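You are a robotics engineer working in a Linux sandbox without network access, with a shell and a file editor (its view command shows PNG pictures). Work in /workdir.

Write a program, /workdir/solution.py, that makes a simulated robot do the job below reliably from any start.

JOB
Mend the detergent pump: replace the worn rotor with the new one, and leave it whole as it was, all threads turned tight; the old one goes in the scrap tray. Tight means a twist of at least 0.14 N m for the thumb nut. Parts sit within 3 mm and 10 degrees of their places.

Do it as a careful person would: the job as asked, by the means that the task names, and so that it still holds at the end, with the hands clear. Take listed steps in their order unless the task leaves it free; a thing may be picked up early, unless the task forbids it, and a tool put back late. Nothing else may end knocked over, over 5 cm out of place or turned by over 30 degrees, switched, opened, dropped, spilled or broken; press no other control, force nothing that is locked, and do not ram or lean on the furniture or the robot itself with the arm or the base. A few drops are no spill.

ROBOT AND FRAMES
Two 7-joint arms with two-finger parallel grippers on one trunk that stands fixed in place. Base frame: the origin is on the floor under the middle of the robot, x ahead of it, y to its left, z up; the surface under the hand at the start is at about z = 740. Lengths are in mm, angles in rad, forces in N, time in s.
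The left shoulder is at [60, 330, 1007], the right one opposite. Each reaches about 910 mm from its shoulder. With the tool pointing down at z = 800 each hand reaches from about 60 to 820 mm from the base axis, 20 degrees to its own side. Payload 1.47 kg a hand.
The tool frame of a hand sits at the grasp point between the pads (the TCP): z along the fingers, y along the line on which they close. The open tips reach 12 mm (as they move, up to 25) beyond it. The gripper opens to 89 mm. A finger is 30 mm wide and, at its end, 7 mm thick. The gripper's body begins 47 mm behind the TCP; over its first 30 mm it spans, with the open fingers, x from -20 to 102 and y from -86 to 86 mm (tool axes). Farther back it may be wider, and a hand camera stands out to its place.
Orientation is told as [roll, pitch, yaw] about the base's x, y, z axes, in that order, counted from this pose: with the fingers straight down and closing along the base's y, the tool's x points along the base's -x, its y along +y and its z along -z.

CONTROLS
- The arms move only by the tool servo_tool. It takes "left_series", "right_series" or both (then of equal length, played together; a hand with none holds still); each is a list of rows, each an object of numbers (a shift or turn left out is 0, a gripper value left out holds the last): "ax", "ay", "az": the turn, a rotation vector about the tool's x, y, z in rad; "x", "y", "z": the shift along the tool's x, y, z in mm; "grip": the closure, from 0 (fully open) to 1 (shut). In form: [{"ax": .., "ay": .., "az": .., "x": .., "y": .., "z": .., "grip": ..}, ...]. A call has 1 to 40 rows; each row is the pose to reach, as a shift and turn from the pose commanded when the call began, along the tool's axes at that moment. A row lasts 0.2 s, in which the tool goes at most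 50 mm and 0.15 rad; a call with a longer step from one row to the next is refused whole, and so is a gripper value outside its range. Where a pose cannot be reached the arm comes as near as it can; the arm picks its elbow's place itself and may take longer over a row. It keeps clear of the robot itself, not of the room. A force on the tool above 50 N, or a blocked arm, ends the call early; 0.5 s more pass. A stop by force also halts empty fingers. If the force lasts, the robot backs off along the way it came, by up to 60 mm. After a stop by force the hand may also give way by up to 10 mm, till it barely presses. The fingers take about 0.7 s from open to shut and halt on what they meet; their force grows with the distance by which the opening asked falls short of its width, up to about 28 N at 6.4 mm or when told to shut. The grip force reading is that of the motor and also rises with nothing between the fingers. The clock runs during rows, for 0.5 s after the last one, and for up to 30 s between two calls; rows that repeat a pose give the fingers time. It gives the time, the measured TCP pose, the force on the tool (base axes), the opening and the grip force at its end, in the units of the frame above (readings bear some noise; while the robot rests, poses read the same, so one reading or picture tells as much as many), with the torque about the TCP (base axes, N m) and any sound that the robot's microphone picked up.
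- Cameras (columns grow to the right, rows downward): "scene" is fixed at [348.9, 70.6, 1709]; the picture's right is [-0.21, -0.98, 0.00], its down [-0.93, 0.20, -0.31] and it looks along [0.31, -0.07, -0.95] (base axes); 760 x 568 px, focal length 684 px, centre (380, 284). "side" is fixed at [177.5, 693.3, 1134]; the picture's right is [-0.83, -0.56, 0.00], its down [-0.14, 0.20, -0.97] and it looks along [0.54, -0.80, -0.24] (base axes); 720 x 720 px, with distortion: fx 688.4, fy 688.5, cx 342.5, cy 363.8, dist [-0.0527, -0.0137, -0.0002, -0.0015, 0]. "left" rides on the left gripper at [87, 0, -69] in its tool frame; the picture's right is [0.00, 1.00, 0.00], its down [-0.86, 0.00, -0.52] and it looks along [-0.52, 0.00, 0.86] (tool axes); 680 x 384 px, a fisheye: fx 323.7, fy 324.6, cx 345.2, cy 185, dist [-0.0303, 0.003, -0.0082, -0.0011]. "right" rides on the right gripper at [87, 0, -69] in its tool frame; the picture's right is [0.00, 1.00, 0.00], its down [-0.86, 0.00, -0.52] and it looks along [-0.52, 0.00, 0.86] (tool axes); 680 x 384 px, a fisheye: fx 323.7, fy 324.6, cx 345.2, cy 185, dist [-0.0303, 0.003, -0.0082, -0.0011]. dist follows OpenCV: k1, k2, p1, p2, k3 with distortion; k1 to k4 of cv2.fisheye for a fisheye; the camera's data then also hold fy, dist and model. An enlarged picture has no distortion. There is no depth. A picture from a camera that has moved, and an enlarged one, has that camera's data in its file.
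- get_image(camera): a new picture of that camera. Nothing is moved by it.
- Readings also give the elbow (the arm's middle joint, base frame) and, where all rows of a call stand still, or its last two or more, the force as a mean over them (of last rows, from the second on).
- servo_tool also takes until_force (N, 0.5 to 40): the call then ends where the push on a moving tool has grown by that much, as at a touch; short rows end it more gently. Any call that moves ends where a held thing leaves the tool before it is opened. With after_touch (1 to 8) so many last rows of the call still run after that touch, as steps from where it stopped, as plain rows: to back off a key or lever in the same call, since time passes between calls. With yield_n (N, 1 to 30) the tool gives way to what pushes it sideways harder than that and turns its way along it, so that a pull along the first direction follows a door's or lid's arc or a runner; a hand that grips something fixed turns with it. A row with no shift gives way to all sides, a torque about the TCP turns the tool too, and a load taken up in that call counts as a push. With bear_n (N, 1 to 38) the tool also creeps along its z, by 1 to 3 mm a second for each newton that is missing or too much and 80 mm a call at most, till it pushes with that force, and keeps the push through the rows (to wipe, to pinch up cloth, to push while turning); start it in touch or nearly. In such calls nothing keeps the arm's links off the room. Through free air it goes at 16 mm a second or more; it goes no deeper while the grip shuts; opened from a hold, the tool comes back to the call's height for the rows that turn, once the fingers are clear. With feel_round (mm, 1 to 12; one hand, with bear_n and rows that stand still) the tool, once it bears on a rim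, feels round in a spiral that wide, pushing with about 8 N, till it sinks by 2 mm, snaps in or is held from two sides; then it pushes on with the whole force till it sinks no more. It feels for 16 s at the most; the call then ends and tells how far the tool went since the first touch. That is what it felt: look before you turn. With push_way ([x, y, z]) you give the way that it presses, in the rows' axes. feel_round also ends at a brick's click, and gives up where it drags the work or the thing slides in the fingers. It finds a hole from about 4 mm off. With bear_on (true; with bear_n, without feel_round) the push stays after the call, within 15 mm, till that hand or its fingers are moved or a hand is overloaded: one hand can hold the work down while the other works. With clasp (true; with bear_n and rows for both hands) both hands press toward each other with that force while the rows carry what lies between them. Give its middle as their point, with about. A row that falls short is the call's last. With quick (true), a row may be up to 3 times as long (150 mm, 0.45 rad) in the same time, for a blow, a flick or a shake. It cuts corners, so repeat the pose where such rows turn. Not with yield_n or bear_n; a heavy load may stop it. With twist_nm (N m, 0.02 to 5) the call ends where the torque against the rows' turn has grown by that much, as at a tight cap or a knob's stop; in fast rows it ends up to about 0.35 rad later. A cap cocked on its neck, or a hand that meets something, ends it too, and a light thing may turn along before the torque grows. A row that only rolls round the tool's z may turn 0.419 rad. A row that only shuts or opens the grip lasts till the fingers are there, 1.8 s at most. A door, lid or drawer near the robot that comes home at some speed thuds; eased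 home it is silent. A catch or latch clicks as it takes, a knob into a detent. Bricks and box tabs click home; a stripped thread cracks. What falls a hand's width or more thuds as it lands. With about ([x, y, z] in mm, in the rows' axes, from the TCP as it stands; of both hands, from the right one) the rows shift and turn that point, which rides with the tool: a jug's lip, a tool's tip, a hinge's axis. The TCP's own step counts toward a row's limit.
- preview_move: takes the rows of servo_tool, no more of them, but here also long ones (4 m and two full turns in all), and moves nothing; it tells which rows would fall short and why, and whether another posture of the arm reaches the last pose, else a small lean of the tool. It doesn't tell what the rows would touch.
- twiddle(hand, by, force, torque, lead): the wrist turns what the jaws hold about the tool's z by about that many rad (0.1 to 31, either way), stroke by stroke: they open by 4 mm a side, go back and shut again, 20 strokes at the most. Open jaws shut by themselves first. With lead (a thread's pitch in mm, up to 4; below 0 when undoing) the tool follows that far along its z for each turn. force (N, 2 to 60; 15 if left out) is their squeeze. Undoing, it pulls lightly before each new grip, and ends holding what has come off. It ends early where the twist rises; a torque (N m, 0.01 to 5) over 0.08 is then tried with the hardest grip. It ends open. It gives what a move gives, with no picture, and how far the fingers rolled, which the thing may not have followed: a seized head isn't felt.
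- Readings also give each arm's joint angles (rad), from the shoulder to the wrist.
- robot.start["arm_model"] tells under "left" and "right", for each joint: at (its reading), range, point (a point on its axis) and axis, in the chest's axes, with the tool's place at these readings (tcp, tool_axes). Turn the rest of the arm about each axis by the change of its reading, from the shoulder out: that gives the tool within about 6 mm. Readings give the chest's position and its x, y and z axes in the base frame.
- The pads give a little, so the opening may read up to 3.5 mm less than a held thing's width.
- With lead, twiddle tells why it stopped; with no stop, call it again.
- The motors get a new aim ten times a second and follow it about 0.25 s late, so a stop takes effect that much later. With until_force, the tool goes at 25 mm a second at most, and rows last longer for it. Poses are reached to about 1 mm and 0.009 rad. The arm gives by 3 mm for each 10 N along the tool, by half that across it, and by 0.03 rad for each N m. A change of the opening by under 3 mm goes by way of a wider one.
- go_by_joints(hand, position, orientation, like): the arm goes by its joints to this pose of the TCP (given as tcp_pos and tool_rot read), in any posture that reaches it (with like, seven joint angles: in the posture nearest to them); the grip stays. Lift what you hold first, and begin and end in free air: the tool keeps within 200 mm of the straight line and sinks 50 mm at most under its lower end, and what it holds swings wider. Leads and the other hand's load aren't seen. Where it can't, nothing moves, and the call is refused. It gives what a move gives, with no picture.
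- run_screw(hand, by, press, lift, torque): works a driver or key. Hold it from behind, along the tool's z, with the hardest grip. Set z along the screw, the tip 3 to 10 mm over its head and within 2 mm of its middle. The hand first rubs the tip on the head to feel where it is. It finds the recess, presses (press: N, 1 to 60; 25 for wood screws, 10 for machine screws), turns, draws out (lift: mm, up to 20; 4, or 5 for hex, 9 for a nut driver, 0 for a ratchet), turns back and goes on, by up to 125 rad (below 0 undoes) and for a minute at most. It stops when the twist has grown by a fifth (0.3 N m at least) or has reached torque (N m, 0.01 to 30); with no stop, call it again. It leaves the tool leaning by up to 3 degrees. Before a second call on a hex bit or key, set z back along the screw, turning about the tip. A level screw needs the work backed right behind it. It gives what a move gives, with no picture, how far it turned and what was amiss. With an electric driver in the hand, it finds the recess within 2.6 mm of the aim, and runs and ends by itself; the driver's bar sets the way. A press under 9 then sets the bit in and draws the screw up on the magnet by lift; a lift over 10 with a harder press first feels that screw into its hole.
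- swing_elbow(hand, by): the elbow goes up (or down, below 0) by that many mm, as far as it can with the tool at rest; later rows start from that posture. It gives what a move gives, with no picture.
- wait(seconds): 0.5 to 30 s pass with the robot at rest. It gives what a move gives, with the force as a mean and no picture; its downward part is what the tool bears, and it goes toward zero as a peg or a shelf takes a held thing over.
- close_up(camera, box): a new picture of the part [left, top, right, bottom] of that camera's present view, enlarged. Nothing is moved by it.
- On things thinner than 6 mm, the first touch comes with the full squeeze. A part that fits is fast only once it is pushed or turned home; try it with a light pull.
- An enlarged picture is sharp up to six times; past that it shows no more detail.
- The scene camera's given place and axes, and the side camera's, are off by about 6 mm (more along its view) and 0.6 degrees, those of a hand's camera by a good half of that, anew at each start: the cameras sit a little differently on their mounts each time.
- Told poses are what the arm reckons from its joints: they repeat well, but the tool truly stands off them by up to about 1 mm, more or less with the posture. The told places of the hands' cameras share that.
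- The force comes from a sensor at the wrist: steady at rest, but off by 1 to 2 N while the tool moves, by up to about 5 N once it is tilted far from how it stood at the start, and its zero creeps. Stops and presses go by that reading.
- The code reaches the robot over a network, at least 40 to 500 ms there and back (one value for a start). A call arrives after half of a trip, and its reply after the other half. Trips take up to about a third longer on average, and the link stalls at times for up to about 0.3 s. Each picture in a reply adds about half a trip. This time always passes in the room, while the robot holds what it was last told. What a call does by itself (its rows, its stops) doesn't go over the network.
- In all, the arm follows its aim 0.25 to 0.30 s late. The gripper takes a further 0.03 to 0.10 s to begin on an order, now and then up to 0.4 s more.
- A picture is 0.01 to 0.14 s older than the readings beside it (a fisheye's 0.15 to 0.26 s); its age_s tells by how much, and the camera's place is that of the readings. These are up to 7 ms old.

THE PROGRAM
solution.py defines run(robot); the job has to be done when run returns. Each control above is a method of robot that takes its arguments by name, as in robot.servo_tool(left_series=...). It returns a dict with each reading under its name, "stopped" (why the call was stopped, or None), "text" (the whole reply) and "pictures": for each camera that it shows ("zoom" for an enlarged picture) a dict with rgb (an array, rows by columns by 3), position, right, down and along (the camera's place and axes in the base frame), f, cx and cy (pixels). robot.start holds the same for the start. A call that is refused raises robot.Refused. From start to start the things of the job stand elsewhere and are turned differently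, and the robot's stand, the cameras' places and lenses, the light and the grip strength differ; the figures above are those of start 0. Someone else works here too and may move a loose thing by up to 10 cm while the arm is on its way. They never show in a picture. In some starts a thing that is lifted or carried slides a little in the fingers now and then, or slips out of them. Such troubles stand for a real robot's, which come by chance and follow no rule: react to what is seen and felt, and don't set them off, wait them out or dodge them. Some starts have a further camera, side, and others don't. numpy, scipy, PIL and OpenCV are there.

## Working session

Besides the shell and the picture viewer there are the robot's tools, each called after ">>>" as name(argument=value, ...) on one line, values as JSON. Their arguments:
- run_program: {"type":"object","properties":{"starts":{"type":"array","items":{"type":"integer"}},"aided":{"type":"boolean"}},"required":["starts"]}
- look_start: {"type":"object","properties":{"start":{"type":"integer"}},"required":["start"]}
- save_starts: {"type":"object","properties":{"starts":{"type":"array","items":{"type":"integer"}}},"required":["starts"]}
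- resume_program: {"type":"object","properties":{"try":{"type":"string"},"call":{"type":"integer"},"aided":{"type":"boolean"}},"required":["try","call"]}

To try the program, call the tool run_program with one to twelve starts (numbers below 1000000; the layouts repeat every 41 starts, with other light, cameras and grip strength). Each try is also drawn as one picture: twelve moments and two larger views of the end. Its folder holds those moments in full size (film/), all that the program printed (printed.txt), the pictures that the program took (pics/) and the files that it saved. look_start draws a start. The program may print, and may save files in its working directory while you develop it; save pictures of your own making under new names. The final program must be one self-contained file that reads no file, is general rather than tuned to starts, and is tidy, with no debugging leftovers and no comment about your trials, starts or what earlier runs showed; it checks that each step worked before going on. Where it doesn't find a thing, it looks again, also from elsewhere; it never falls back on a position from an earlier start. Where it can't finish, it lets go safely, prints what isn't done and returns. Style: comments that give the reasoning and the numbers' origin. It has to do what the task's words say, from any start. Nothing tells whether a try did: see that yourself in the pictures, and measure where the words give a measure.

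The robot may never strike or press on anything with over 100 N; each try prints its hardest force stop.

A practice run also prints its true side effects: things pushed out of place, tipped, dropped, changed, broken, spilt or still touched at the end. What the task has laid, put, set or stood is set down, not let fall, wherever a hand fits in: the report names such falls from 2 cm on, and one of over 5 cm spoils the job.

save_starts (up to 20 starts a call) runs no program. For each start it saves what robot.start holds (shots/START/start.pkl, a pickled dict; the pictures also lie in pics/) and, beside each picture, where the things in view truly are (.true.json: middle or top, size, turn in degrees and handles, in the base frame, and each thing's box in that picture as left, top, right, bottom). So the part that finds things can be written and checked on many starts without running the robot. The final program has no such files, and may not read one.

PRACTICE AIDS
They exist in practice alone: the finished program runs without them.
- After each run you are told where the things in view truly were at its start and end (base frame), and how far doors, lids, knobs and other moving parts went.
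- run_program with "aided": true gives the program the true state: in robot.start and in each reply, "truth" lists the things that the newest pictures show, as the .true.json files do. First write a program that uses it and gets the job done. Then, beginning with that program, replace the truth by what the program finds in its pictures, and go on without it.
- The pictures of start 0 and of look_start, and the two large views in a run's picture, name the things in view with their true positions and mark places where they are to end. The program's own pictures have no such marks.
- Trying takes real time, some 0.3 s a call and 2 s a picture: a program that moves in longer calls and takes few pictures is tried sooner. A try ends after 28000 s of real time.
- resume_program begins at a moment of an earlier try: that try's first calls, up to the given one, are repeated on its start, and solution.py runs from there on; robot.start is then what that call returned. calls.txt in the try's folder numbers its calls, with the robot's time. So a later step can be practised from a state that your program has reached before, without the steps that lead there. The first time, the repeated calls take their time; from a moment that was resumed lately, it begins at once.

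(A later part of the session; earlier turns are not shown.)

```bash
cd /workdir; cat src/50_parts.py src/60_bench.py
```

```text
# ---------------------------------------------------------------- the loose things

class Part:
    """A loose thing: how it looks, how it is gripped and where it is."""

    def __init__(self, name, shape, bulk, colour, area, width=0.0, tips=0.0, round_=False):
        self.name, self.shape, self.bulk = name, shape, bulk
        self.colour, self.area = colour, area          # of its patch in a colour map, least and most
        self.width, self.tips = width, tips            # across the grip; the fingertips' height over its foot
        self.round = round_                            # the others look the same only half a turn on
        corners = np.vstack([solid.corners for solid in bulk])
        self.radius, self.height = np.linalg.norm(corners[:, :2], axis=1).max(), corners[:, 2].max()
        self.where = None                              # its last known pose
        self.seen = False                              # whether it is still believed to be there
        self.seat = None                               # its place on the pump, while it is fitted

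    def middle(self, where=None):
        return carry(self.where if where is None else where, [0, 0, self.height / 2])

    def at(self, where, seat=None):
        self.where, self.seen, self.seat = where, True, seat


def make_rotor(name, tint, colour):
    # The tips stay just over the cross arm, so they also stay out of the housing.
    bulk = [slab(23.5, 7, 12.5), slab(8, 8, 25)]
    return Part(name, rotor_shape(tint), bulk, colour, (120, 1800), width=16, tips=13.5)


def make_nut():
    # The tips end 2.5 mm over the foot, so the pads cover all of the knurled rim.
    return Part("thumb nut", NUT, [slab(10, 10, 16)], "black", (150, 1500), width=21.2, tips=2.5, round_=True)


def make_cover():
    bulk = [slab(60, 36, 4), slab(15, 15, 22)]
    cover = Part("cover", cover_shape(False), bulk, None, None, width=30, tips=7)
    # Over the blue pump the plate is lighter than what lies round it, over the table darker.
    cover.shape_anywhere = cover_shape(True)
    return cover


def above(frame, by):
    return pose([0, 0, by]) @ frame


# ---------------------------------------------------------------- finding and moving things

class Bench:
    """What stands on the table, and how to find it, take it and put it down."""

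    def __init__(self, robot):
        self.hands = [Hand(robot, "left"), Hand(robot, "right")]
        self.worker, self.helper = self.hands
        self.overhead = Overhead(robot)
        self.level = 740.0                   # the table, as the task gives it, till it is measured
        self.pump = self.leaflet = self.bare = None
        self.nuts = [make_nut(), make_nut()]
        self.cover = make_cover()
        self.worn, self.new = make_rotor("worn rotor", WARM / 1.5, "brown"), make_rotor("new rotor", GREEN, "green")
        self.tray = Part("scrap tray", TRAY, TRAY_BULK, "red", (4000, 20000))
        self.parts = [*self.nuts, self.cover, self.worn, self.new, self.tray]

    # ------------------------------------------------------------ keeping clear

    def obstacles(self, skip=()):
        things = [(PUMP_BULK, self.pump), (LEAFLET_BULK, self.leaflet)]
        loads = [hand.load for hand in self.hands]
        things += [(part.bulk, part.where) for part in self.parts
                   if part.seen and part.seat is None and part not in loads and part not in skip]
        return [(solid, where) for bulk, where in things if where is not None for solid in bulk]

    def ground(self, points, margin=0.0, skip=()):
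        """The height of the table, or of what stands on it, at each point's place."""
        sky = self.level + 400
        starts = np.concatenate([points[..., :2], np.full_like(points[..., :1], sky)], -1)
        top = np.full(points.shape[:-1], self.level)
        for solid, where in self.obstacles(skip):
            back = inverse(where)
            top = np.maximum(top, sky - solid.entry(carry(back, starts), -back[:3, 2], margin))
        return top

    def overlap(self, hand, tools, opening, margin, floor=0.0, skip=()):
        """For each pose, how much higher the hand and its load must be to clear everything."""
        points = np.vstack([lattice(fingers(opening)[0::3], 8), lattice(fingers(opening) + PALM, 22)])
        if hand.load:
            points = np.vstack([points, carry(hand.held, lattice(hand.load.bulk, 14))])
        points = np.array([carry(tool, points) for tool in tools])
        return (np.maximum(self.ground(points, margin, skip), self.level + floor) - points[..., 2]).max(1)

    def travel(self, hand, tool, opening=None):
        """Goes to a pose in free air, over whatever is in the way.

        A load is carried low, so that it falls only a little if it slips: 36 mm clears all the loose
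        things, also one that somebody has just moved.
        """
        line = hand.line(tool, int(gap(tool[:3, 3], hand.aim[:3, 3]) / 10) + 16)
        tools = [hand.tool_at(stance) for stance in line]
        heights = line[:, 2] + self.overlap(hand, tools, max(hand.opening, opening or 0), 12, floor=36)
        kept = [0, -1] if hand.load else slice(None)
        heights[kept] = np.maximum(heights[kept], line[kept, 2])
        run = np.linspace(0, gap(line[0], line[-1]) + 50 * np.linalg.norm(line[-1, 3:] - line[0, 3:]), len(line))
        way = line.copy()
        way[:, 2] = (heights - 1.2 * abs(run[:, None] - run)).max(1)
        hand.follow(np.vstack([line[:1], way, line[-1:]]), opening)

    def park(self, hand):
        """Draws an arm back beside its shoulder, out of the other's way and of the scene camera's."""
        if not hand.parked:
            yaw = np.clip(hand.line(hand.aim)[0, 3], 0.7, 2 * PI - 0.7)
            self.travel(hand, hand.tool_at(np.r_[hand.shoulder[:2] + [260, 150 * hand.sign], 990, yaw, 0, 0]))
            hand.parked = True

    def use(self, hand):
        self.park(self.other(hand))
        return hand

    def other(self, hand):
        return self.hands[hand is self.hands[0]]

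    def upright(self, hand, place, yaw=None):
        """The tool straight down at a place; without a yaw, with the wrist about as it is."""
        if yaw is None:
            yaw = hand.heading(place) + np.clip(hand.line(hand.aim)[0, 3], 0.8, 2 * PI - 0.8)
        return pose(place, yaw) @ DOWN

    # ------------------------------------------------------------ finding

    def lookouts(self, near=None):
        """Cameras, one after another, each brought to where it has a view of the table."""
        def from_above(hand, place, turn):
            self.use(hand)
            # The hand stops short of what it can't reach, and well before the leaflet.
            way = place[:2] - hand.shoulder[:2]
            place = hand.shoulder[:2] + unit(way) * np.clip(np.linalg.norm(way) - 40, 300, 620)
            self.travel(hand, hand.tool_at(np.r_[place, self.level + 190, turn, 0, 0]), FULLY_OPEN)
            return hand

        if near is not None and self.worker.calibrated and not self.worker.parked:
            turn = np.clip(self.worker.line(self.worker.aim)[0, 3], 0.8, 2 * PI - 0.8)
            yield from_above(self.worker, near, turn)
        for hand in self.hands:
            self.park(hand)
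        yield self.overhead
        for hand in (self.worker, self.helper):
            for y in (300, 100):
                for turn in (1.2, 2 * PI - 1.2):
                    yield from_above(hand, np.array([520, y * hand.sign]), turn)

    def on_leaflet(self, view, point):
        if self.leaflet is None:
            return False
        eye, point = carry(inverse(self.leaflet), [view.camera[:3, 3], point])
        return LEAFLET_BULK[0].entry(eye, point - eye) < 1

    def find_pump(self):
        """Finds the pump roughly, and the leaflet, whose pictures of pumps and parts must be ignored."""
        for camera in self.lookouts():
            view = camera.look()
            patches = Colours(view, self.level + 50).blobs("blue", 900, bridge=4)
            tried = [search(view, PUMP, turned(patch.mean(0) + [0, 0, self.level], PI, 0.1), 24, 2)
                     for patch in sorted(patches, key=lambda patch: patch[:, 0].mean())[:5]]
            pump, score = max(tried, key=lambda found: found[1], default=(None, 0))
            # The real pump scores about 0.9, a printed one under 0.5.
            if score > 0.65:
                break
        else:
            raise Stuck("the pump was not found")
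        self.pump = pump
        colours = Colours(view, self.level)
        self.bare = 2 * ndimage.distance_transform_edt(ndimage.binary_closing(colours.masks["bare"]))
        prints = [patch for patch in colours.blobs("blue", 900, bridge=4) if gap(patch.mean(0), pump[:3, 3]) > 100]
        if prints:
            prints = np.vstack(prints)
            lowest = prints[prints[:, 0] < prints[:, 0].min() + 150]
            edge = [lowest[:, 0].min() - 20, lowest[:, 1].mean() + 40, self.level]
            self.leaflet = search(view, LEAFLET, [pose(edge, yaw) for yaw in np.arange(-0.6, 0.61, 0.03)], 170, 5)[0]
        self.hands.sort(key=lambda hand: gap(hand.shoulder, pump[:3, 3]))
        self.worker, self.helper = self.hands
        return camera

    def circle(self, hand, shape, where, size, height):
        """Looks at an upright thing from four sides, by turning the wrist over it."""
        turns = np.linspace(0.9, 2 * PI - 0.9, 4)[::1 if hand.line(hand.aim)[0, 3] < PI else -1]
        self.travel(hand, hand.tool_at(np.r_[where[:2, 3], self.level + height, turns[0], 0, 0]), 70)
        sights = []
        for turn in turns:
            if sights:
                hand.roll(hand.stance(hand.aim)[3] - turn, last=[{}] * 2)
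            view = hand.look(carry(where, [0, 0, size]), 1.2 * size + 12)
            guess = search(view, shape, [where @ pose(yaw=yaw) for yaw in (-0.1, -0.05, 0, 0.05, 0.1)], 14, 1)[0]
            seen, quality = fit(view, shape, guess, [4, 4, 4, 0.006, 0.006, 0.05])
            if quality < 0.6:
                raise Mishap(f"the {hand.side} camera lost sight of its mark")
            sights.append((view, seen))
        return sights

    def measure_pump(self):
        """Measures the pump, the table's height and the working hand's camera, each against the others."""
        camera = self.find_pump()
        hand, rough = self.use(self.worker), self.pump
        # The scene camera may be 25 mm out, so first a look from well above.
        self.travel(hand, self.upright(hand, carry(rough, [0, 0, 180])), 70)
        view = hand.look(carry(rough, [0, 0, 60]), 110)
        guess, score = search(view, PUMP, [rough @ pose(yaw=yaw) for yaw in (-0.1, 0, 0.1)], 36, 1.5)
        if score < 0.5:
            raise Mishap("the pump is not where it was seen")
        self.pump = guess
        sights = self.circle(hand, PUMP, guess, 60, 130)
        # Seen only from above, a camera that sits high can't be told from a pump that stands low;
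        # a touch on the knob tells.
        place = np.mean([seen[:3, 3] for _, seen in sights], 0)
        hand.move(self.upright(hand, [*place[:2], self.level + KNOB_TOP + finger_reach(0) + 12]), 0)
        if not hand.feel([0, 0, -24], 3):
            raise Mishap("the cover's knob was not felt")
        self.level = hand.tool[2, 3] - finger_reach(0) - KNOB_TOP
        hand.rise(20)
        self.pump = hand.calibrate(sights, 60, self.level)
        if camera is self.overhead:
            shift = pose(self.pump[:3, 3] - rough[:3, 3])
            self.overhead.camera = shift @ self.overhead.camera
            self.leaflet = None if self.leaflet is None else shift @ self.leaflet

    def recognise(self, camera, part, place):
        """Looks closely at a place; the part's pose, if that is what lies there."""
        view = camera.look(place + [0, 0, part.height / 2], part.radius + 25)
        step = max(1.0, part.radius / 25)
        poses = turned(place, 0 if part.round else PI, 2.5 * step / part.radius)
        guess = search(view, part.shape, poses, 16, step)[0]
        where, quality = fit(view, part.shape, guess, [2, 2, 1, 0.005, 0.005, 0 if part.round else 0.1], 2 * step)
        where[2, 3] = place[2]
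        return where if quality > 0.6 else None

    def suspects(self, view, part):
        """Places in a wide view where the part may lie, the likeliest first."""
        last = self.pump if part.where is None else part.where
        if part.colour:
            places = [patch.mean(0) for patch in Colours(view, self.level + 12).blobs(part.colour, *part.area)]
        else:
            # The cover has too little colour to make a patch, so its outline is tried all around.
            tiles = [last[:3, 3] + [x, y, 0] for x in (-80, 0, 80) for y in (-80, 0, 80)]
            tried = [search(view, part.shape, turned([*tile[:2], self.level], PI, 0.1), 40, 4) for tile in tiles]
            places = [where[:3, 3] for where, score in sorted(tried, key=lambda found: -found[1])[:2] if score > 0.3]
        twins = [other.middle() for other in self.parts if other.name == part.name and other is not part and other.seen]
        places = [np.r_[place[:2], self.level] for place in places]
        places = [place for place in places if not self.on_leaflet(view, place + [0, 0, 12])
                  and all(gap(place, twin) > 18 for twin in twins)]
        return sorted(places, key=lambda place: gap(place, last[:3, 3]))[:6]

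    def hunt(self, part):
        """Finds a part that is not where it was, or was never seen."""
        for camera in self.lookouts(None if part.where is None else part.where[:3, 3]):
            for place in self.suspects(camera.look(), part):
                where = self.recognise(camera, part, place)
                if where is not None:
                    return part.at(where)
        raise Mishap(f"the {part.name} was not found")

    def spot(self, hand, part, span):
        """Measures a part afresh from near by; it must be within span of where it was."""
        view = hand.look(part.middle(), part.radius + span + 6, past_load=True)
        yaws = [0] if part.round else np.linspace(-1, 1, 7) * min(span / 40, 8 / part.radius)
        guess = search(view, part.shape, [part.where @ pose(yaw=yaw) for yaw in yaws], span, 1)[0]
        where, quality = fit(view, part.shape, guess, [1.5, 1.5, 0.3, 0.003, 0.003, 0 if part.round else 0.05])
        if quality < 0.55:
            part.seen = False
            raise Mishap(f"the {part.name} is not where it was")
        part.where = pose([*where[:2, 3], part.where[2, 3]], yaw_of(where))

    # ------------------------------------------------------------ taking and putting down

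    def plan_grip(self, hand, part):
        """A pose and an opening for a grip from above that meets nothing else; None if there is none.

        Every part is gripped on something round, so any yaw holds it. Along the part is best: then
        its arms or its plate show well in the hand's camera.
        """
        place = carry(part.where, [0, 0, part.tips + finger_reach(part.width)])
        now = hand.line(hand.aim)[0, 3]
        offsets = np.arange(24) * PI / 12
        along = yaw_of(self.pump if part.round else part.where)
        tools = [self.upright(hand, place, along + offset) for offset in offsets]
        costs = [6 * abs(wrap(offset, PI)) + 0.1 * abs(hand.stance(tool)[3] - now) for offset, tool in zip(offsets, tools)]
        tools = [tools[i] for i in np.argsort(costs) if hand.reaches(tools[i])]
        if part.seat is not None:
            # On the pump there is room by design, for fingers that open 8 mm to each side.
            return (tools[0], part.width + 16) if tools else None
        for room, margin in ((24, 6), (14, 3), (8, 1)):
            for tool in tools:
                if self.overlap(hand, [tool], part.width + room, margin, skip=[part])[0] <= 0:
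                    return tool, part.width + room
        return None

    def take(self, part, hand):
        """Has the part in that hand; the other one hands it over by way of the table if need be."""
        if hand.load is part:
            return
        if not part.seen:
            self.hunt(part)
        if self.plan_grip(hand, part) is None:
            other = self.other(hand)
            if self.plan_grip(other, part) is None:
                part.seen = False
                raise Mishap(f"neither hand can grip the {part.name} where it lies")
            self.pick(self.use(other), part)
            self.set_down(other, self.free_spot(part, self.hands))
        self.pick(self.use(hand), part)

    def pick(self, hand, part):
        if not hand.calibrated:
            part.where = hand.calibrate(self.circle(hand, part.shape, part.where, part.radius, 110),
                                        part.radius, part.where[2, 3])
        clear = part.height - part.tips + 6          # from the grip up to where the tips are over the part
        for _ in range(3):
            plan = self.plan_grip(hand, part)
            if plan is None:
                raise Mishap(f"the {part.name} is out of the {hand.side} hand's reach")
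            tool, opening = plan
            off = inverse(above(tool, clear + 25)) @ hand.aim
            if _ and np.linalg.norm(off[:3, 3]) < 12 and abs(yaw_of(off)) < 0.3:
                break
            self.travel(hand, above(tool, clear + 25), opening)
            if part is not self.cover or part.seat is None:
                self.spot(hand, part, 12)
        hand.move(above(tool, clear), opening)
        if hand.feel([0, 0, -clear], 5, step=2.5):
            raise Mishap(f"the fingers met something on their way to the {part.name}")
        if part.seat is None:
            # It may have been moved since the last look.
            self.spot(hand, part, 5)
            if gap(part.where[:3, 3], hand.tool[:3, 3]) > 3:
                raise Mishap(f"the {part.name} has shifted")
        self.close_on(hand, part)

    def close_on(self, hand, part):
        hand.grip(0)
        if abs(hand.opening - part.width) > 2.5:
            part.seen = part.seat is not None
            raise Mishap(f"the fingers missed the {part.name}")
        hand.load, hand.held = part, inverse(hand.tool) @ part.where
        hand.held[1, 3] = 0                          # the fingers centre it between them
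        if part.round:
            hand.held[:3, :3] = DOWN[:3, :3]

    def check_hold(self, hand):
        """Measures how the load sits in the fingers, as it may have slid; tells how far it has."""
        part, where = hand.load, hand.tool @ hand.held
        shape = getattr(part, "shape_anywhere", part.shape)
        view = hand.look(part.middle(where), part.radius + 10)
        pads = hand.tool @ pose([0, 0, finger_reach(part.width) - 7])
        twist = 0 if part.round else 1
        found, quality = fit(view, shape, where, [0.7, 0.3, 0.3, 0.004, 0.008, 0.02 * twist], 1.0, pads)
        if quality < 0.7 or gap(found[:3, 3], where[:3, 3]) > 1.2:
            slides = [pads @ nudge([0, 0, z, 0, pitch, yaw]) @ inverse(pads) @ where
                      for z in (-4, 0, 4) for pitch in np.linspace(-0.2, 0.2, 5) for yaw in {-0.08 * twist, 0, 0.08 * twist}]
            guess = search(view, shape, slides, 7, 0.7)[0]
            slid, better = fit(view, shape, guess, [3, 0.5, 3, 0.02, 0.1, 0.08 * twist], 1.5, pads)
            if better > quality:
                found, quality = slid, better
        if quality < 0.5:
            raise Mishap(f"the {part.name} sits askew in the fingers")
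        hand.held = inverse(hand.tool) @ found

    def holding_at(self, hand, where):
        """The tool's pose that has the load there, or half a turn on, whichever is the shorter way."""
        now = hand.line(hand.aim)[0, 3]
        tools = [where @ pose(yaw=yaw) @ inverse(hand.held) for yaw in (0, PI)]
        return min(tools, key=lambda tool: abs(hand.stance(tool)[3] - now) + 10 * (not hand.reaches(tool)))

    def free_spot(self, part, hands, near=None):
        """A pose on bare table for the part, with room for fingers, that these hands reach with ease."""
        near = self.pump[:3, 3] if near is None else near
        room = max(part.radius + 25, 55)
        places = MAP[::8, ::8][self.bare[::8, ::8] > room] + [0, 0, self.level]
        places = [place for place in places if all(300 < gap(place, hand.shoulder) < 640 for hand in hands)]
        # Spots toward the robot come first: they keep the hand away from the leaflet.
        for place in sorted(places, key=lambda place: gap(place, near) + 0.5 * (place[0] - near[0])):
            around = place + lathe([(radius, 0) for radius in np.arange(0, room + 1, room / 6)])
            if self.ground(around, 6, skip=[part]).max() <= self.level:
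                return pose(place, yaw_of(self.pump))
        raise Stuck(f"there is no room on the table for the {part.name}")

    def set_down(self, hand, where):
        self.travel(hand, self.holding_at(hand, above(where, 20)))
        self.check_hold(hand)
        self.lower(hand, self.holding_at(hand, where))

    def lower(self, hand, tool):
        """Lowers the load to where it should touch, and on till it does; then lets go."""
        hand.move(above(tool, 6))
        if not hand.feel([0, 0, -14], 3):
            raise Mishap(f"nothing bore the {hand.load.name}")
        self.let_go(hand)

    def let_go(self, hand, seat=None):
        part, hand.load = hand.load, None
        where = hand.tool @ hand.held
        part.at(seat if seat is not None else pose([*where[:2, 3], self.level], yaw_of(where)), seat)
        hand.grip(part.width + 12)
        hand.move(hand.aim @ pose([0, 0, -(part.height - part.tips + 15)]))
```

```bash
cd /workdir; cat src/70_job.py; cat dev/hook.py; cat dev/build.sh
```

```text
# ---------------------------------------------------------------- the job

TRIES = 7
# The nuts must take 0.14 N m. The wrist reads a twist to about 0.04 N m, and the fingers slip round
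# the nut at about 0.45 N m, so the aim lies between.
TIGHT = 0.24


class Job(Bench):

    def persist(self, step, *arguments):
        """Does a step, again and again if need be; each try begins with empty hands in free air."""
        for attempt in range(TRIES):
            try:
                if attempt:
                    self.free_hands()
                return step(*arguments)
            except Mishap as mishap:
                print(f"{mishap}; trying again")
        raise Stuck("too many tries failed")

    def free_hands(self):
        for hand in self.hands:
            if hand.parked:
                continue
            if hand.load:
                hand.feel([0, 0, 20], 12, step=2.5)
                self.set_down(hand, self.free_spot(hand.load, [hand]))
            else:
                if 5 < hand.opening < 34:
                    hand.grip(hand.opening + 9)
                hand.rise(max(self.level + 130 - hand.aim[2, 3], 5))

    def on_pump(self, x, height):
        return self.pump @ pose([x, 0, height])

    def survey(self):
        self.measure_pump()
        for part, x, height in (*zip(self.nuts, STUDS, [NUT_SEAT] * 2), (self.cover, 0, COVER_SEAT), (self.worn, 0, ROTOR_SEAT)):
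            part.at(self.on_pump(x, height), self.on_pump(x, height))

    def find_loose(self):
        """The job isn't begun before the new rotor and the tray are known to be there."""
        for part in (self.new, self.tray):
            if not part.seen:
                self.hunt(part)

    # ------------------------------------------------------------ threads

    def at_nut(self, hand, nut, yaw=None):
        return self.upright(hand, carry(nut.where, [0, 0, nut.tips + finger_reach(nut.width)]), yaw)

    def reach_nut(self, hand, nut, way):
        """Brings the open fingers round a nut on its stud, and measures how high it sits."""
        yaw = hand.heading(nut.where[:3, 3]) + PI + way * 2.2
        self.travel(hand, above(self.at_nut(hand, nut, yaw), 24), 32)
        self.measure_nut(hand, nut)
        if hand.feel(self.at_nut(hand, nut)[:3, 3] - hand.aim[:3, 3], 5, step=2):
            raise Mishap("the fingers met something on their way to the nut")

    def measure_nut(self, hand, nut):
        """How high over the table a nut's foot is on its stud, by a picture."""
        view = hand.look(nut.middle(), 24)
        stud = nut.seat[:2, 3]
        tried = [fit(view, NUT[:1], pose([*stud, self.level + height]), [0.15, 0.15, 3, 0, 0, 0])
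                 for height in np.arange(NUT_SEAT, NUT_FREE + 1, 2)]
        where, quality = max(tried, key=lambda found: found[1])
        if quality < 0.6:
            nut.seen, nut.seat = False, None
            raise Mishap("the nut is not on its stud")
        nut.where = pose([*stud, where[2, 3]], yaw_of(self.pump))
        return where[2, 3] - self.level

    def regrip(self, hand, nut, way):
        """Opens, winds the wrist back for a stroke that way (1 tightens), and shuts on the nut.

        The fingers open only 4 mm a side, as they pass close by the cover's knob.
        """
        hand.roll(hand.sign * hand.wrist - way * WRIST_STOP, first=[{"grip": 1 - 30 / FULLY_OPEN}])
        hand.through([self.at_nut(hand, nut, yaw_of(hand.aim @ DOWN))])
        hand.grip(0)
        if abs(hand.opening - nut.width) > 2.5:
            raise Mishap("the fingers missed the nut")

    def turn(self, hand, nut, by, **options):
        """Turns the gripped nut, and keeps count of its height on the thread."""
        before = hand.wrist
        stopped = hand.roll(by, **options)
        nut.where = above(nut.where, hand.sign * (hand.wrist - before) / (2 * PI) * PITCH)
        nut.where[2, 3] = np.clip(nut.where[2, 3], self.level + NUT_SEAT, self.level + NUT_FREE)
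        return stopped

    def undo(self, hand, nut):
        """Unscrews a nut till a light pull lifts it; ends holding it over its stud."""
        self.reach_nut(hand, nut, -1)
        for _ in range(14):
            self.regrip(hand, nut, -1)
            if self.turn(hand, nut, -2 * WRIST_STOP):
                raise Mishap("the hand was stopped while undoing the nut")
            if nut.where[2, 3] > self.level + NUT_FREE - 1.2:
                hand.held = inverse(hand.tool) @ nut.where
                if not hand.feel([0, 0, 4], 5):
                    break
        else:
            raise Mishap("the nut doesn't come off")
        hand.held[:3, :3] = DOWN[:3, :3]
        hand.load = nut
        self.lift_off(hand, 10)

    def twist(self, hand):
        """The twist on the gripped nut (N m): a mean, as the reading chatters under load."""
        readings = []
        for _ in range(3):
            hand.send([{}] * 3)
            readings.append(hand.moment[2])
        return float(np.mean(readings))

    def tighten(self, nut):
        if nut.seat is None:
            self.fit_nut(nut)
        hand = self.use(self.worker)
        self.reach_nut(hand, nut, 1)
        for _ in range(14):
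            self.regrip(hand, nut, 1)
            stopped = self.turn(hand, nut, 2 * WRIST_STOP, twist_nm=0.12)
            if (stopped or nut.where[2, 3] < self.level + NUT_SEAT + 0.5) and self.snug(hand, nut):
                break
        else:
            raise Mishap("the nut doesn't get tight")
        hand.grip(30)
        hand.rise(24)
        if self.measure_nut(hand, nut) > NUT_SEAT + 1.5:
            raise Mishap("the nut is tight before it is down on the cover")

    def snug(self, hand, nut):
        """Creeps on while the nut resists; whether it got tight before the wrist ran out.

        Once down, the nut gains about 0.6 N m for each radian.
        """
        for step in range(14):
            twist = self.twist(hand)
            if twist >= TIGHT:
                return True
            if hand.sign * hand.wrist < -WRIST_STOP - 0.05 or (step > 1 and twist < 0.04):
                break
            self.turn(hand, nut, np.clip((TIGHT + 0.03 - twist) / 0.6, 0.06, 0.15))
        return False

    # ------------------------------------------------------------ taking apart

    def lift_off(self, hand, by):
        """Draws the load straight up off its seat, and no harder than a free part needs."""
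        part = hand.load
        seat, part.seat = part.seat, None
        if hand.feel([0, 0, by], 14, step=2):
            hand.load = None
            part.at(part.where, seat)
            raise Mishap(f"the {part.name} is stuck")

    def take_off(self, part):
        """Has a part off the pump and on the table."""
        hand = self.use(self.worker)
        if part.seat is None:
            return None if part.seen else self.hunt(part)
        near = part.where[:3, 3]
        if part.round:
            self.undo(hand, part)
        else:
            self.pick(hand, part)
            self.lift_off(hand, STUD_TOP - COVER_SEAT + 3)
        self.set_down(hand, self.free_spot(part, [hand], near))

    def drop_pose(self, hand):
        """The tool's pose that stands the held rotor in the tray; leaning outward if the tray is far."""
        inside = inverse(self.tray.where)
        toward = unit(np.r_[hand.shoulder[:2] - self.tray.where[:2, 3], 0])
        now = hand.line(hand.aim)[0, 3]
        corners = carry(hand.held, lattice(self.worn.bulk, 50))
        for lean in (0, 0.2, 0.35, 0.5, 0.62):
            turns = [PI] if lean else sorted(np.linspace(0.8, 2 * PI - 0.8, 7), key=lambda turn: abs(turn - now))
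            for nearer in (0, 12):
                for turn in turns:
                    place = self.tray.where[:3, 3] + nearer * toward
                    tool = hand.tool_at(np.r_[place, turn, -lean * toward[1], lean * toward[0]])
                    middle, lowest = self.worn.middle(tool @ hand.held), carry(tool, corners)[:, 2].min()
                    tool = pose([*(place - middle)[:2], self.level + TRAY_FLOOR - lowest]) @ tool
                    fits = (abs(carry(inside @ tool, corners)[:, :2]) < np.array(TRAY_INSIDE) - 7).all()
                    if fits and hand.reaches(tool) and self.overlap(hand, [above(tool, 4)], 28, 3)[0] <= 0.5:
                        return tool
        return None

    def in_tray(self, part):
        return (abs(carry(inverse(self.tray.where), part.middle())[:2]) < TRAY_INSIDE).all()

    def scrap(self):
        """Has the worn rotor in the tray."""
        worn, hand = self.worn, self.use(self.worker)
        if not self.tray.seen:
            self.hunt(self.tray)
        self.take(worn, hand)
        if worn.seat is not None:
            # The shaft is square, so the new rotor must go on turned just as this one was.
            self.shaft = pose(worn.seat[:3, 3], yaw_of(worn.where))
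            self.lift_off(hand, SHAFT_TOP - ROTOR_SEAT + 3)
        if self.drop_pose(hand) is None:
            self.set_down(hand, self.free_spot(worn, self.hands))
            hand = self.helper
            self.take(worn, hand)
        for look in (True, False):
            tool = self.drop_pose(hand)
            if tool is None:
                self.tray.seen = False
                raise Mishap("the tray is out of reach")
            if look:
                self.travel(hand, above(tool, 40))
                self.spot(hand, self.tray, 14)
                self.check_hold(hand)
        hand.move(above(tool, 40))
        self.lower(hand, tool)
        worn.where[2, 3] += TRAY_FLOOR

    # ------------------------------------------------------------ putting together

    def put_on(self, part, seat, rim):
        """Takes a part and sets it on its seat; rim is how far over that it must find its hole."""
        hand = self.worker
        self.take(part, hand)
        self.travel(hand, self.holding_at(hand, above(seat, rim + 10)))
        for _ in range(3):
            self.check_hold(hand)
            if tilt_of(hand.held @ DOWN) > 0.2 or abs(hand.held[0, 3]) > 7:
                raise Mishap(f"the {part.name} has slid too far in the fingers")
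            hand.move(self.holding_at(hand, above(seat, rim + 3)))
            hand.feel([0, 0, -rim - 7], 4)
            if self.short_of(hand, seat) > 2.5:
                hand.send([{}] * 3, bear_n=6, feel_round=4)
            if self.short_of(hand, seat) < 2.5:
                return self.let_go(hand, seat)
            hand.feel([0, 0, rim + 10 - self.short_of(hand, seat)], 14, step=2)
        raise Mishap(f"the {part.name} doesn't go on")

    def short_of(self, hand, seat):
        return (hand.tool @ hand.held)[2, 3] - seat[2, 3]

    def fit_rotor(self):
        self.put_on(self.new, self.shaft, SHAFT_TOP - ROTOR_SEAT)

    def fit_cover(self):
        self.put_on(self.cover, self.on_pump(0, COVER_SEAT), STUD_TOP - COVER_SEAT)

    def fit_nut(self, nut):
        self.put_on(nut, self.on_pump(STUDS[self.nuts.index(nut)], NUT_FREE), STUD_TOP - NUT_FREE)

    def withdraw(self):
        for hand in self.hands:
            self.park(hand)

    def steps(self):
        return [("measure the pump", self.survey),
                ("find the new rotor and the tray", self.find_loose),
                ("take off the first nut", self.take_off, self.nuts[0]),
                ("take off the second nut", self.take_off, self.nuts[1]),
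                ("take off the cover", self.take_off, self.cover),
                ("put the worn rotor in the scrap tray", self.scrap),
                ("fit the new rotor", self.fit_rotor),
                ("fit the cover", self.fit_cover),
                ("fit and tighten the first nut", self.tighten, self.nuts[0]),
                ("fit and tighten the second nut", self.tighten, self.nuts[1]),
                ("draw the hands back", self.withdraw)]


def run(robot):
    job = Job(robot)
    steps = job.steps()
    try:
        while steps:
            job.persist(*steps[0][1:])
            steps.pop(0)
        print("The pump is mended.")
    except (Stuck, robot.Refused) as why:
        print(f"Stopped, as {why}. Not done: " + "; ".join(step[0] for step in steps) + ".")
        try:
            job.persist(job.free_hands)
            job.withdraw()
        except (Mishap, Stuck, robot.Refused) as why:
            print(f"The hands could not be cleared, as {why}.")


# ======== development hooks
import pickle as _pk, sys as _sys, traceback as _tb
np.set_printoptions(suppress=True,precision=2,linewidth=170)
_S=dict(t=0,n=0,calls=0,truth=[],job=None)
_logf=open('log.txt','w')
def _log(*a): print('%6.1f c%d'%(_S['t'],_S['calls']),*a,file=_logf,flush=True)
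_print=print
def print(*a,**k):
    _print(*a,**k)
    if 'file' not in k: _log('PRINT',*a)
def _yt(w): return '%s y%.1f t%.1f'%(w[:3,3].round(1),np.degrees(yaw_of(w)),np.degrees(tilt_of(w)))
def _tr(name,near):
    ts=[t for t in _S['truth'] if 'centre' in t and t['name']=={'cover':'pump cover'}.get(name,name)]
    if not ts: return ''
    t=min(ts,key=lambda t:gap(t['centre'],near)); return '| T %s z%s y%s t%s'%(t['centre'][:2],t['foot_top_z'][0],t['yaw'],t['tilt'])
class _Robot:
    def __init__(s,r): s.r=r; s.start=r.start; s.Refused=r.Refused
    def __getattr__(s,k):
        f=getattr(s.r,k)
        def g(**kw):
            rep=f(**kw); _S['calls']+=1; _S['t']=rep.get('t',_S['t'])
            if rep.get('truth'): _S['truth']=rep['truth']
            if k=='servo_tool':
                side='left' if 'left_series' in kw else 'right'; o={a:b for a,b in kw.items() if 'series' not in a}
                ex=[l for l in rep['text'].split('\n') if not l.startswith(('right_','chest','t:','left_','left joints','right joints','stopped'))]
                _log('   .',side[0],len(kw[side+'_series']),o or '',rep[side+'_tcp_pos'],'j7',rep[side+'_joint angles'][6],'w',rep[side+'_gripper_width'],'F',rep[side+'_force'],'M',rep[side+'_moment'],(rep['stopped'] or '')[:90],' '.join(ex)[:200])
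            return rep
        return g
_fit=fit
def fit(view,shape,guess,spread,*a,**k):
    w,q=_fit(view,shape,guess,spread,*a,**k); _S['last']=(view,shape,w,q)
    if _S.get('view') is not view:
        _S['view']=view; _S['n']+=1
        lens={k2:(v if k2!='rgb' else None) for k2,v in view.lens.items()}
        _pk.dump(dict(lens=lens,png=cv2.imencode('.png',view.lens['rgb'])[1],camera=view.camera,hiders=[(s.corners,w2) for s,w2 in view.hiders],guess=guess,by=_sys._getframe(1).f_code.co_name,truth=_S['truth']),open('v%03d.pkl'%_S['n'],'wb'))
    _log('  fit v%03d'%_S['n'],_sys._getframe(1).f_code.co_name,'q%.2f'%q,_yt(w),'moved',(w[:3,3]-guess[:3,3]))
    return w,q
def _wrap(cls,name,after):
    f=getattr(cls,name)
    def g(s,*a,**k):
        r=f(s,*a,**k); after(s,r,*a,**k); return r
    setattr(cls,name,g)
_wrap(Bench,'spot',lambda s,r,h,p,span:_log('SPOT',p.name,_yt(p.where),_tr(p.name,p.where[:3,3])))
_wrap(Bench,'hunt',lambda s,r,p:_log('HUNT',p.name,_yt(p.where),_tr(p.name,p.where[:3,3])))
_wrap(Bench,'check_hold',lambda s,r,h:_log('HOLD',h.load.name,_yt(DOWN@h.held),'at',_yt(h.tool@h.held),_tr(h.load.name,h.tool[:3,3])))
_wrap(Bench,'measure_pump',lambda s,r:_log('PUMP',_yt(s.pump),_tr('cover',s.pump[:3,3]),'mount',s.worker.mount[:3,3],'leaflet',s.leaflet is not None and _yt(s.leaflet)))
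_wrap(Job,'twist',lambda s,r,h:_log('TWIST %.3f'%r,'w',h.opening,'j7',h.wrist))
_wrap(Job,'measure_nut',lambda s,r,h,n:_log('NUT %.2f'%r,_tr(n.name,n.where[:3,3])))
_persist=Job.persist
def _p(s,step,*a):
    _log('STEP',step.__name__,[getattr(x,'name',x) for x in a]); _S['job']=s
    return _persist(s,step,*a)
Job.persist=_p
_run=run
def run(robot):
    try: _run(_Robot(robot))
    except Exception: _log(_tb.format_exc()); raise
    _print('t',_S['t'],'views',_S['n'])
#!/bin/bash
cd /workdir
if [ "$1" = final ]; then cat src/*.py > solution.py; else cat src/*.py dev/hook.py $1 > solution.py; fi
python -m py_compile solution.py && wc -l solution.py
```

```bash
cd /workdir; ls runs/013_start0 | head -20; grep -n 'STEP' runs/013_start0/log.txt; awk '$1>395 && $1<520' runs/013_start0/log.txt | cut -c1-200 | head -150
```

```text
calls.txt
film
film.png
log.txt
pics
printed.txt
solution.py
v001.pkl
v002.pkl
v003.pkl
v004.pkl
v005.pkl
v006.pkl
v007.pkl
v008.pkl
v009.pkl
v010.pkl
v011.pkl
v012.pkl
v013.pkl
1:   0.0 c0 STEP survey []
17:  27.5 c16 STEP find_loose []
23:  31.4 c21 STEP take_off ['thumb nut']
70: 122.3 c62 STEP take_off ['thumb nut']
117: 210.6 c103 STEP take_off ['cover']
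130: 230.9 c114 STEP scrap []
149: 254.8 c128 STEP fit_rotor []
176: 284.5 c149 STEP fit_cover []
192: 305.6 c161 STEP tighten ['thumb nut']
1725:1839.5 c1408 STEP tighten ['thumb nut']
1802:1953.7 c1469 STEP withdraw []
 399.0 c202    . l 15  [619.8, 61.9, 832.1] j7 2.489 w 29.6 F [-0.3, 0.2, 0.3] M [-0.04, -0.04, 0.01]  
 399.8 c203    . l 1  [619.9, 62.0, 830.8] j7 2.485 w 29.6 F [-0.3, 0.2, 0.2] M [-0.02, -0.05, 0.02]  
 400.8 c204    . l 1  [619.9, 62.1, 830.6] j7 2.485 w 21.2 F [-0.3, -0.1, 0.4] M [0.04, -0.1, 0.01]  
 404.0 c205    . l 14 {'twist_nm': 0.12} [620.1, 62.1, 829.9] j7 -1.925 w 20.4 F [-0.4, 1.5, 0.5] M [-0.13, 0.07, -0.07] stopped in row 14 (left hand): the torque grew by the amount asked; the command
 405.3 c206    . l 3  [620.1, 62.1, 829.9] j7 -1.923 w 20.4 F [0.8, 1.0, 0.6] M [-0.06, -0.11, -0.03]  
 406.5 c207    . l 3  [620.1, 62.0, 829.9] j7 -1.922 w 20.4 F [-1.8, 1.6, 1.8] M [0.03, -0.09, -0.03]  
 407.7 c208    . l 3  [620.1, 62.1, 829.8] j7 -1.923 w 20.4 F [1.3, 0.8, 0.4] M [-0.03, 0.05, -0.01]  
 407.7 c208 TWIST -0.023 w 20.4 j7 -1.923
 408.5 c209    . l 1  [620.1, 62.1, 829.8] j7 -2.049 w 20.4 F [0.0, 0.3, 0.3] M [-0.03, -0.18, 0.19]  
 409.8 c210    . l 3  [620.1, 62.0, 829.8] j7 -2.053 w 20.4 F [-2.1, 1.1, 1.7] M [-0.11, -0.2, 0.12]  
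 411.0 c211    . l 3  [620.1, 62.0, 829.8] j7 -2.053 w 20.4 F [0.3, 0.4, 0.4] M [-0.17, -0.17, 0.09]  
 412.2 c212    . l 3  [620.1, 62.1, 829.8] j7 -2.054 w 20.4 F [-0.5, 0.5, 0.7] M [-0.04, 0.17, 0.05]  
 412.2 c212 TWIST 0.087 w 20.4 j7 -2.054
 413.1 c213    . l 1  [620.1, 62.0, 829.8] j7 -2.18 w 20.4 F [0.3, -0.4, 0.5] M [0.03, 0.03, 0.3]  
 414.3 c214    . l 3  [620.1, 62.0, 829.8] j7 -2.185 w 20.4 F [-0.7, 0.8, 0.3] M [-0.26, -0.19, 0.09]  
 415.5 c215    . l 3  [620.1, 62.0, 829.8] j7 -2.187 w 20.4 F [-2.0, 0.8, 1.6] M [-0.17, -0.12, 0.07]  
 416.7 c216    . l 3  [620.1, 62.0, 829.8] j7 -2.187 w 20.4 F [0.7, 0.6, 0.6] M [-0.28, -0.08, 0.12]  
 416.7 c216 TWIST 0.093 w 20.4 j7 -2.187
 417.7 c217    . l 1  [620.2, 62.1, 829.7] j7 -2.309 w 20.4 F [0.0, 0.0, 0.6] M [0.04, 0.05, 0.43]  
 418.9 c218    . l 3  [620.2, 62.1, 829.7] j7 -2.318 w 20.4 F [-0.8, 0.8, 0.7] M [-0.16, -0.17, 0.29]  
 420.1 c219    . l 3  [620.2, 62.1, 829.7] j7 -2.32 w 20.4 F [1.4, -0.7, 0.3] M [-0.02, -0.01, 0.01]  
 421.3 c220    . l 3  [620.2, 62.1, 829.7] j7 -2.32 w 20.4 F [-0.8, 0.0, 0.6] M [0.17, -0.08, 0.06]  
 421.3 c220 TWIST 0.120 w 20.4 j7 -2.32
 422.2 c221    . l 1  [620.7, 62.5, 829.8] j7 -2.443 w 21.2 F [0.5, 0.1, 0.4] M [-0.01, -0.05, 0.41]  
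 423.4 c222    . l 3  [620.7, 62.5, 829.8] j7 -2.449 w 21.2 F [1.1, 0.2, 0.5] M [0.12, -0.08, 0.07]  
 424.6 c223    . l 3  [620.7, 62.5, 829.7] j7 -2.45 w 21.2 F [1.3, 1.0, 0.5] M [-0.13, -0.01, 0.07]  
 425.9 c224    . l 3  [620.7, 62.4, 829.7] j7 -2.452 w 21.2 F [3.4, 1.6, 0.4] M [-0.2, -0.07, 0.29]  
 425.9 c224 TWIST 0.143 w 21.2 j7 -2.452
 426.7 c225    . l 1  [619.7, 61.8, 829.6] j7 -2.594 w 21.6 F [-1.7, 1.1, 1.4] M [-0.11, 0.0, 0.32]  
 427.9 c226    . l 3  [619.7, 61.8, 829.6] j7 -2.597 w 21.6 F [-2.4, 0.4, 0.5] M [-0.06, 0.02, 0.14]  
 429.1 c227    . l 3  [619.7, 61.8, 829.6] j7 -2.599 w 21.6 F [-2.3, 0.6, 0.3] M [-0.26, -0.03, 0.15]  
 430.4 c228    . l 3  [619.7, 61.8, 829.6] j7 -2.601 w 21.6 F [-2.8, -0.4, 0.4] M [0.03, 0.11, 0.02]  
 430.4 c228 TWIST 0.103 w 21.6 j7 -2.601
 431.2 c229    . l 1  [620.3, 62.0, 829.6] j7 -2.733 w 22.0 F [0.2, -0.2, 0.3] M [-0.14, -0.06, 0.23]  
 432.4 c230    . l 3  [620.3, 61.9, 829.6] j7 -2.735 w 22.0 F [0.3, -0.3, 1.0] M [0.1, -0.1, 0.06]  
 433.6 c231    . l 3  [620.3, 61.9, 829.6] j7 -2.737 w 22.0 F [2.7, 0.0, 0.6] M [-0.23, -0.14, 0.06]  
 434.9 c232    . l 3  [620.3, 62.0, 829.5] j7 -2.738 w 22.0 F [2.5, -0.3, 0.3] M [-0.12, 0.0, -0.05]  
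 434.9 c232 TWIST 0.023 w 22.0 j7 -2.738
 438.8 c233    . l 15  [619.8, 62.1, 829.8] j7 2.491 w 29.6 F [0.0, 0.4, 0.7] M [-0.05, -0.01, 0.01]  
 439.8 c234    . l 1  [619.7, 61.9, 830.3] j7 2.484 w 29.6 F [-0.3, 0.3, 0.4] M [-0.05, -0.04, 0.0]  
 440.8 c235    . l 1  [619.9, 62.1, 830.2] j7 2.484 w 22.0 F [0.4, 1.1, 0.5] M [0.09, -0.11, -0.06]  
 441.7 c236    . l 14 {'twist_nm': 0.12} [620.0, 62.1, 829.8] j7 2.461 w 22.0 F [0.5, 1.2, 0.4] M [-0.06, -0.06, -0.16] stopped in row 2 (left hand): the torque grew by the amount asked; the commanded
 442.9 c237    . l 3  [620.1, 61.9, 829.7] j7 2.464 w 22.0 F [2.0, 0.1, 0.8] M [0.07, -0.13, -0.06]  
 444.1 c238    . l 3  [620.1, 61.9, 829.7] j7 2.466 w 22.0 F [1.0, -0.1, 0.4] M [0.01, -0.11, -0.08]  
 445.4 c239    . l 3  [620.1, 61.9, 829.7] j7 2.466 w 22.0 F [-0.3, 0.0, 0.1] M [0.04, -0.21, -0.02]  
 445.4 c239 TWIST -0.053 w 22.0 j7 2.466
 447.0 c240    . l 1  [619.9, 62.0, 829.5] j7 2.32 w 21.6 F [-1.8, 0.7, 0.4] M [0.0, -0.04, 0.04]  
 448.2 c241    . l 3  [619.9, 62.0, 829.5] j7 2.318 w 21.6 F [-1.9, 1.0, 0.4] M [-0.1, 0.03, 0.06]  
 449.4 c242    . l 3  [619.9, 62.0, 829.5] j7 2.316 w 21.6 F [-2.6, 1.0, 0.4] M [-0.02, -0.05, -0.08]  
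 450.7 c243    . l 3  [619.9, 62.0, 829.5] j7 2.316 w 21.6 F [0.4, 0.9, 0.4] M [-0.05, 0.01, -0.04]  
 450.7 c243 TWIST -0.020 w 21.6 j7 2.316
 452.3 c244    . l 1  [619.8, 62.2, 829.6] j7 2.171 w 20.8 F [0.4, 0.3, 0.0] M [0.18, -0.06, -0.13]  
 453.5 c245    . l 3  [619.8, 62.2, 829.6] j7 2.173 w 20.8 F [-1.0, 0.8, 0.2] M [0.07, -0.07, -0.04]  
 454.7 c246    . l 3  [619.8, 62.2, 829.7] j7 2.171 w 20.8 F [-0.7, 1.0, 0.4] M [-0.06, 0.06, -0.05]  
 456.0 c247    . l 3  [619.8, 62.2, 829.7] j7 2.171 w 20.8 F [0.1, 0.3, 0.0] M [0.21, -0.12, -0.13]  
 456.0 c247 TWIST -0.073 w 20.8 j7 2.171
 458.2 c248    . l 3  [620.0, 62.0, 831.3] j7 2.784 w 29.6 F [-0.1, 0.4, 0.4] M [-0.04, -0.01, 0.0]  
 459.8 c249    . l 1  [620.0, 61.8, 830.3] j7 2.784 w 29.6 F [-0.1, 0.3, 0.6] M [-0.05, -0.01, 0.0]  
 460.8 c250    . l 1  [620.0, 61.8, 830.2] j7 2.786 w 20.8 F [-0.4, 0.2, 0.6] M [0.0, -0.09, 0.08]  
 461.7 c251    . l 14 {'twist_nm': 0.12} [619.8, 61.9, 829.8] j7 2.77 w 20.8 F [-1.7, 0.8, 0.7] M [-0.03, -0.03, 0.06] stopped in row 2 (left hand): the torque grew by the amount asked; the commanded 
 462.9 c252    . l 3  [619.8, 61.9, 829.8] j7 2.772 w 20.8 F [-0.4, 0.7, 0.4] M [-0.19, 0.13, 0.13]  
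 464.1 c253    . l 3  [619.8, 61.9, 829.8] j7 2.772 w 20.8 F [-0.8, 0.6, 0.5] M [-0.13, -0.07, 0.15]  
 465.4 c254    . l 3  [619.8, 61.9, 829.8] j7 2.773 w 20.8 F [-1.4, 0.2, 0.4] M [0.16, -0.16, 0.15]  
 465.4 c254 TWIST 0.143 w 20.8 j7 2.773
 467.0 c255    . l 1  [620.2, 62.0, 829.6] j7 2.625 w 21.6 F [1.2, 0.1, 0.5] M [-0.15, 0.12, 0.22]  
 468.2 c256    . l 3  [620.2, 62.0, 829.6] j7 2.623 w 21.6 F [1.0, 0.3, -0.6] M [-0.1, -0.12, 0.17]  
 469.4 c257    . l 3  [620.2, 62.0, 829.6] j7 2.623 w 21.6 F [-1.7, 0.1, 0.3] M [-0.02, -0.07, 0.04]  
 470.6 c258    . l 3  [620.2, 62.0, 829.6] j7 2.623 w 21.6 F [-1.0, 0.1, 0.4] M [-0.12, 0.07, 0.13]  
 470.6 c258 TWIST 0.113 w 21.6 j7 2.623
 471.6 c259    . l 1  [619.9, 62.2, 829.7] j7 2.48 w 22.0 F [0.7, 0.0, -1.8] M [0.08, -0.09, 0.17]  
 472.9 c260    . l 3  [619.9, 62.1, 829.7] j7 2.478 w 22.0 F [0.1, 1.3, -2.3] M [-0.2, 0.13, 0.11]  
 474.1 c261    . l 3  [619.9, 62.2, 829.7] j7 2.477 w 22.0 F [-0.9, 0.9, -1.9] M [-0.12, 0.01, 0.13]  
 475.3 c262    . l 3  [619.9, 62.2, 829.7] j7 2.477 w 22.0 F [-1.3, 0.3, -1.8] M [0.14, -0.18, 0.0]  
 475.3 c262 TWIST 0.080 w 22.0 j7 2.477
 476.1 c263    . l 1  [620.3, 61.9, 829.7] j7 2.34 w 21.6 F [-0.6, 0.2, -0.5] M [-0.04, -0.04, 0.16]  
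 477.4 c264    . l 3  [620.3, 61.9, 829.7] j7 2.337 w 21.6 F [0.2, 0.3, 0.1] M [-0.14, -0.04, 0.09]  
 478.6 c265    . l 3  [620.3, 61.9, 829.7] j7 2.335 w 21.6 F [-1.3, -0.1, 0.4] M [0.02, 0.01, 0.08]  
 479.8 c266    . l 3  [620.3, 61.9, 829.7] j7 2.335 w 21.6 F [-0.8, 0.5, 0.5] M [-0.22, 0.1, 0.04]  
 479.8 c266 TWIST 0.070 w 21.6 j7 2.335
 480.8 c267    . l 1  [620.1, 62.0, 829.7] j7 2.18 w 20.8 F [-0.2, 0.8, -1.2] M [-0.01, 0.0, 0.04]  
 482.0 c268    . l 3  [620.1, 62.0, 829.7] j7 2.178 w 20.8 F [-1.1, 1.3, -2.0] M [-0.07, 0.07, -0.09]  
 483.2 c269    . l 3  [620.1, 62.0, 829.7] j7 2.178 w 20.8 F [-1.6, 1.0, -2.0] M [0.06, -0.05, -0.05]  
 484.5 c270    . l 3  [620.1, 62.0, 829.7] j7 2.176 w 20.8 F [-0.5, 1.6, -2.5] M [-0.13, 0.12, -0.01]  
 484.5 c270 TWIST -0.050 w 20.8 j7 2.176
 486.7 c271    . l 3  [620.2, 61.6, 830.0] j7 2.793 w 29.6 F [-0.2, 0.4, 0.4] M [-0.04, -0.03, 0.01]  
 487.5 c272    . l 1  [620.1, 61.4, 830.2] j7 2.798 w 29.6 F [-0.4, 0.2, 0.4] M [-0.03, -0.06, 0.0]  
 488.8 c273    . l 1  [620.1, 61.8, 830.0] j7 2.8 w 20.8 F [1.5, 1.7, 0.3] M [-0.16, 0.07, 0.08]  
 489.6 c274    . l 14 {'twist_nm': 0.12} [620.1, 61.8, 829.7] j7 2.803 w 20.8 F [-0.5, 1.4, 0.4] M [-0.12, -0.02, 0.14] stopped in row 2 (left hand): the torque grew by the amount asked; the commanded
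 490.8 c275    . l 3  [620.1, 61.8, 829.7] j7 2.801 w 20.8 F [0.1, 0.1, 0.3] M [0.08, -0.18, 0.22]  
 492.0 c276    . l 3  [620.1, 61.8, 829.7] j7 2.8 w 20.8 F [-0.9, -0.2, 0.8] M [0.13, -0.22, 0.13]  
 493.2 c277    . l 3  [619.9, 61.8, 829.5] j7 2.8 w 20.8 F [1.5, 0.3, 0.3] M [-0.1, 0.05, 0.22]  
 493.2 c277 TWIST 0.190 w 20.8 j7 2.8
 494.1 c278    . l 1  [619.9, 61.8, 829.4] j7 2.667 w 21.6 F [-0.6, 0.3, 0.5] M [-0.05, -0.08, 0.34]  
 495.3 c279    . l 3  [619.9, 61.8, 829.4] j7 2.663 w 21.6 F [0.4, 1.0, 0.1] M [-0.26, 0.06, 0.16]  
 496.5 c280    . l 3  [619.9, 61.9, 829.4] j7 2.662 w 21.6 F [-1.9, 0.0, 0.8] M [0.11, -0.15, 0.12]  
 497.8 c281    . l 3  [619.9, 61.8, 829.4] j7 2.662 w 21.6 F [0.5, 0.7, 0.1] M [-0.04, -0.08, 0.14]  
 497.8 c281 TWIST 0.140 w 21.6 j7 2.662
 499.4 c282    . l 1  [620.0, 61.8, 829.4] j7 2.524 w 22.0 F [1.4, 0.4, 0.2] M [-0.18, 0.1, 0.19]  
 500.6 c283    . l 3  [620.0, 61.8, 829.4] j7 2.522 w 22.0 F [-0.4, -0.3, 0.2] M [0.1, -0.17, 0.04]  
 501.8 c284    . l 3  [620.0, 61.8, 829.4] j7 2.52 w 22.0 F [-0.8, 0.0, 0.3] M [-0.03, 0.05, 0.02]  
 503.0 c285    . l 3  [620.0, 61.8, 829.4] j7 2.52 w 22.0 F [0.0, 0.3, 0.3] M [-0.2, 0.11, 0.13]  
 503.0 c285 TWIST 0.063 w 22.0 j7 2.52
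 503.9 c286    . l 1  [619.7, 62.0, 829.4] j7 2.374 w 22.0 F [-0.2, 0.5, 0.1] M [-0.03, -0.01, 0.19]  
 505.1 c287    . l 3  [619.7, 62.0, 829.4] j7 2.372 w 21.6 F [0.2, 1.6, 0.2] M [-0.08, 0.05, 0.11]  
 506.3 c288    . l 3  [619.8, 62.0, 829.4] j7 2.372 w 21.6 F [-1.3, 1.1, 0.2] M [0.05, -0.12, 0.05]  
 507.6 c289    . l 3  [619.7, 62.0, 829.4] j7 2.37 w 21.6 F [0.1, 1.2, 0.3] M [0.0, 0.08, -0.01]  
 507.6 c289 TWIST 0.050 w 21.6 j7 2.37
 508.4 c290    . l 1  [619.8, 62.0, 829.5] j7 2.227 w 21.2 F [-0.2, 0.7, 0.3] M [-0.08, -0.03, 0.11]  
 509.6 c291    . l 3  [619.8, 62.0, 829.5] j7 2.224 w 21.2 F [0.8, 0.6, 0.5] M [-0.09, -0.05, 0.04]  
 510.8 c292    . l 3  [619.8, 62.0, 829.5] j7 2.222 w 21.2 F [0.9, 1.0, 0.4] M [-0.2, 0.11, -0.03]  
 512.1 c293    . l 3  [619.8, 62.0, 829.5] j7 2.222 w 21.2 F [-1.2, 0.6, 0.4] M [-0.1, 0.0, -0.03]  
 512.1 c293 TWIST -0.007 w 21.2 j7 2.222
 514.3 c294    . l 3  [620.1, 62.0, 830.4] j7 2.784 w 30.0 F [0.0, 0.6, 0.5] M [-0.08, 0.0, 0.0]  
 515.1 c295    . l 1  [620.0, 62.0, 830.4] j7 2.784 w 30.0 F [-0.2, 0.6, 0.3] M [-0.08, -0.03, 0.0]  
 516.3 c296    . l 1  [620.0, 61.8, 830.4] j7 2.786 w 20.8 F [0.2, 0.1, 0.5] M [-0.2, 0.13, 0.06]  
 517.2 c297    . l 14 {'twist_nm': 0.12} [619.8, 61.9, 829.9] j7 2.777 w 20.8 F [-1.0, 0.3, 0.5] M [-0.02, -0.01, 0.12] stopped in row 2 (left hand): the torque grew by the amount asked; the commanded
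 518.4 c298    . l 3  [620.0, 62.0, 829.9] j7 2.777 w 20.8 F [-1.2, 0.8, 0.3] M [-0.16, 0.15, 0.12]  
 519.6 c299    . l 3  [620.0, 62.0, 829.9] j7 2.779 w 20.8 F [-2.3, 0.1, 0.4] M [0.1, -0.17, 0.18]  
```

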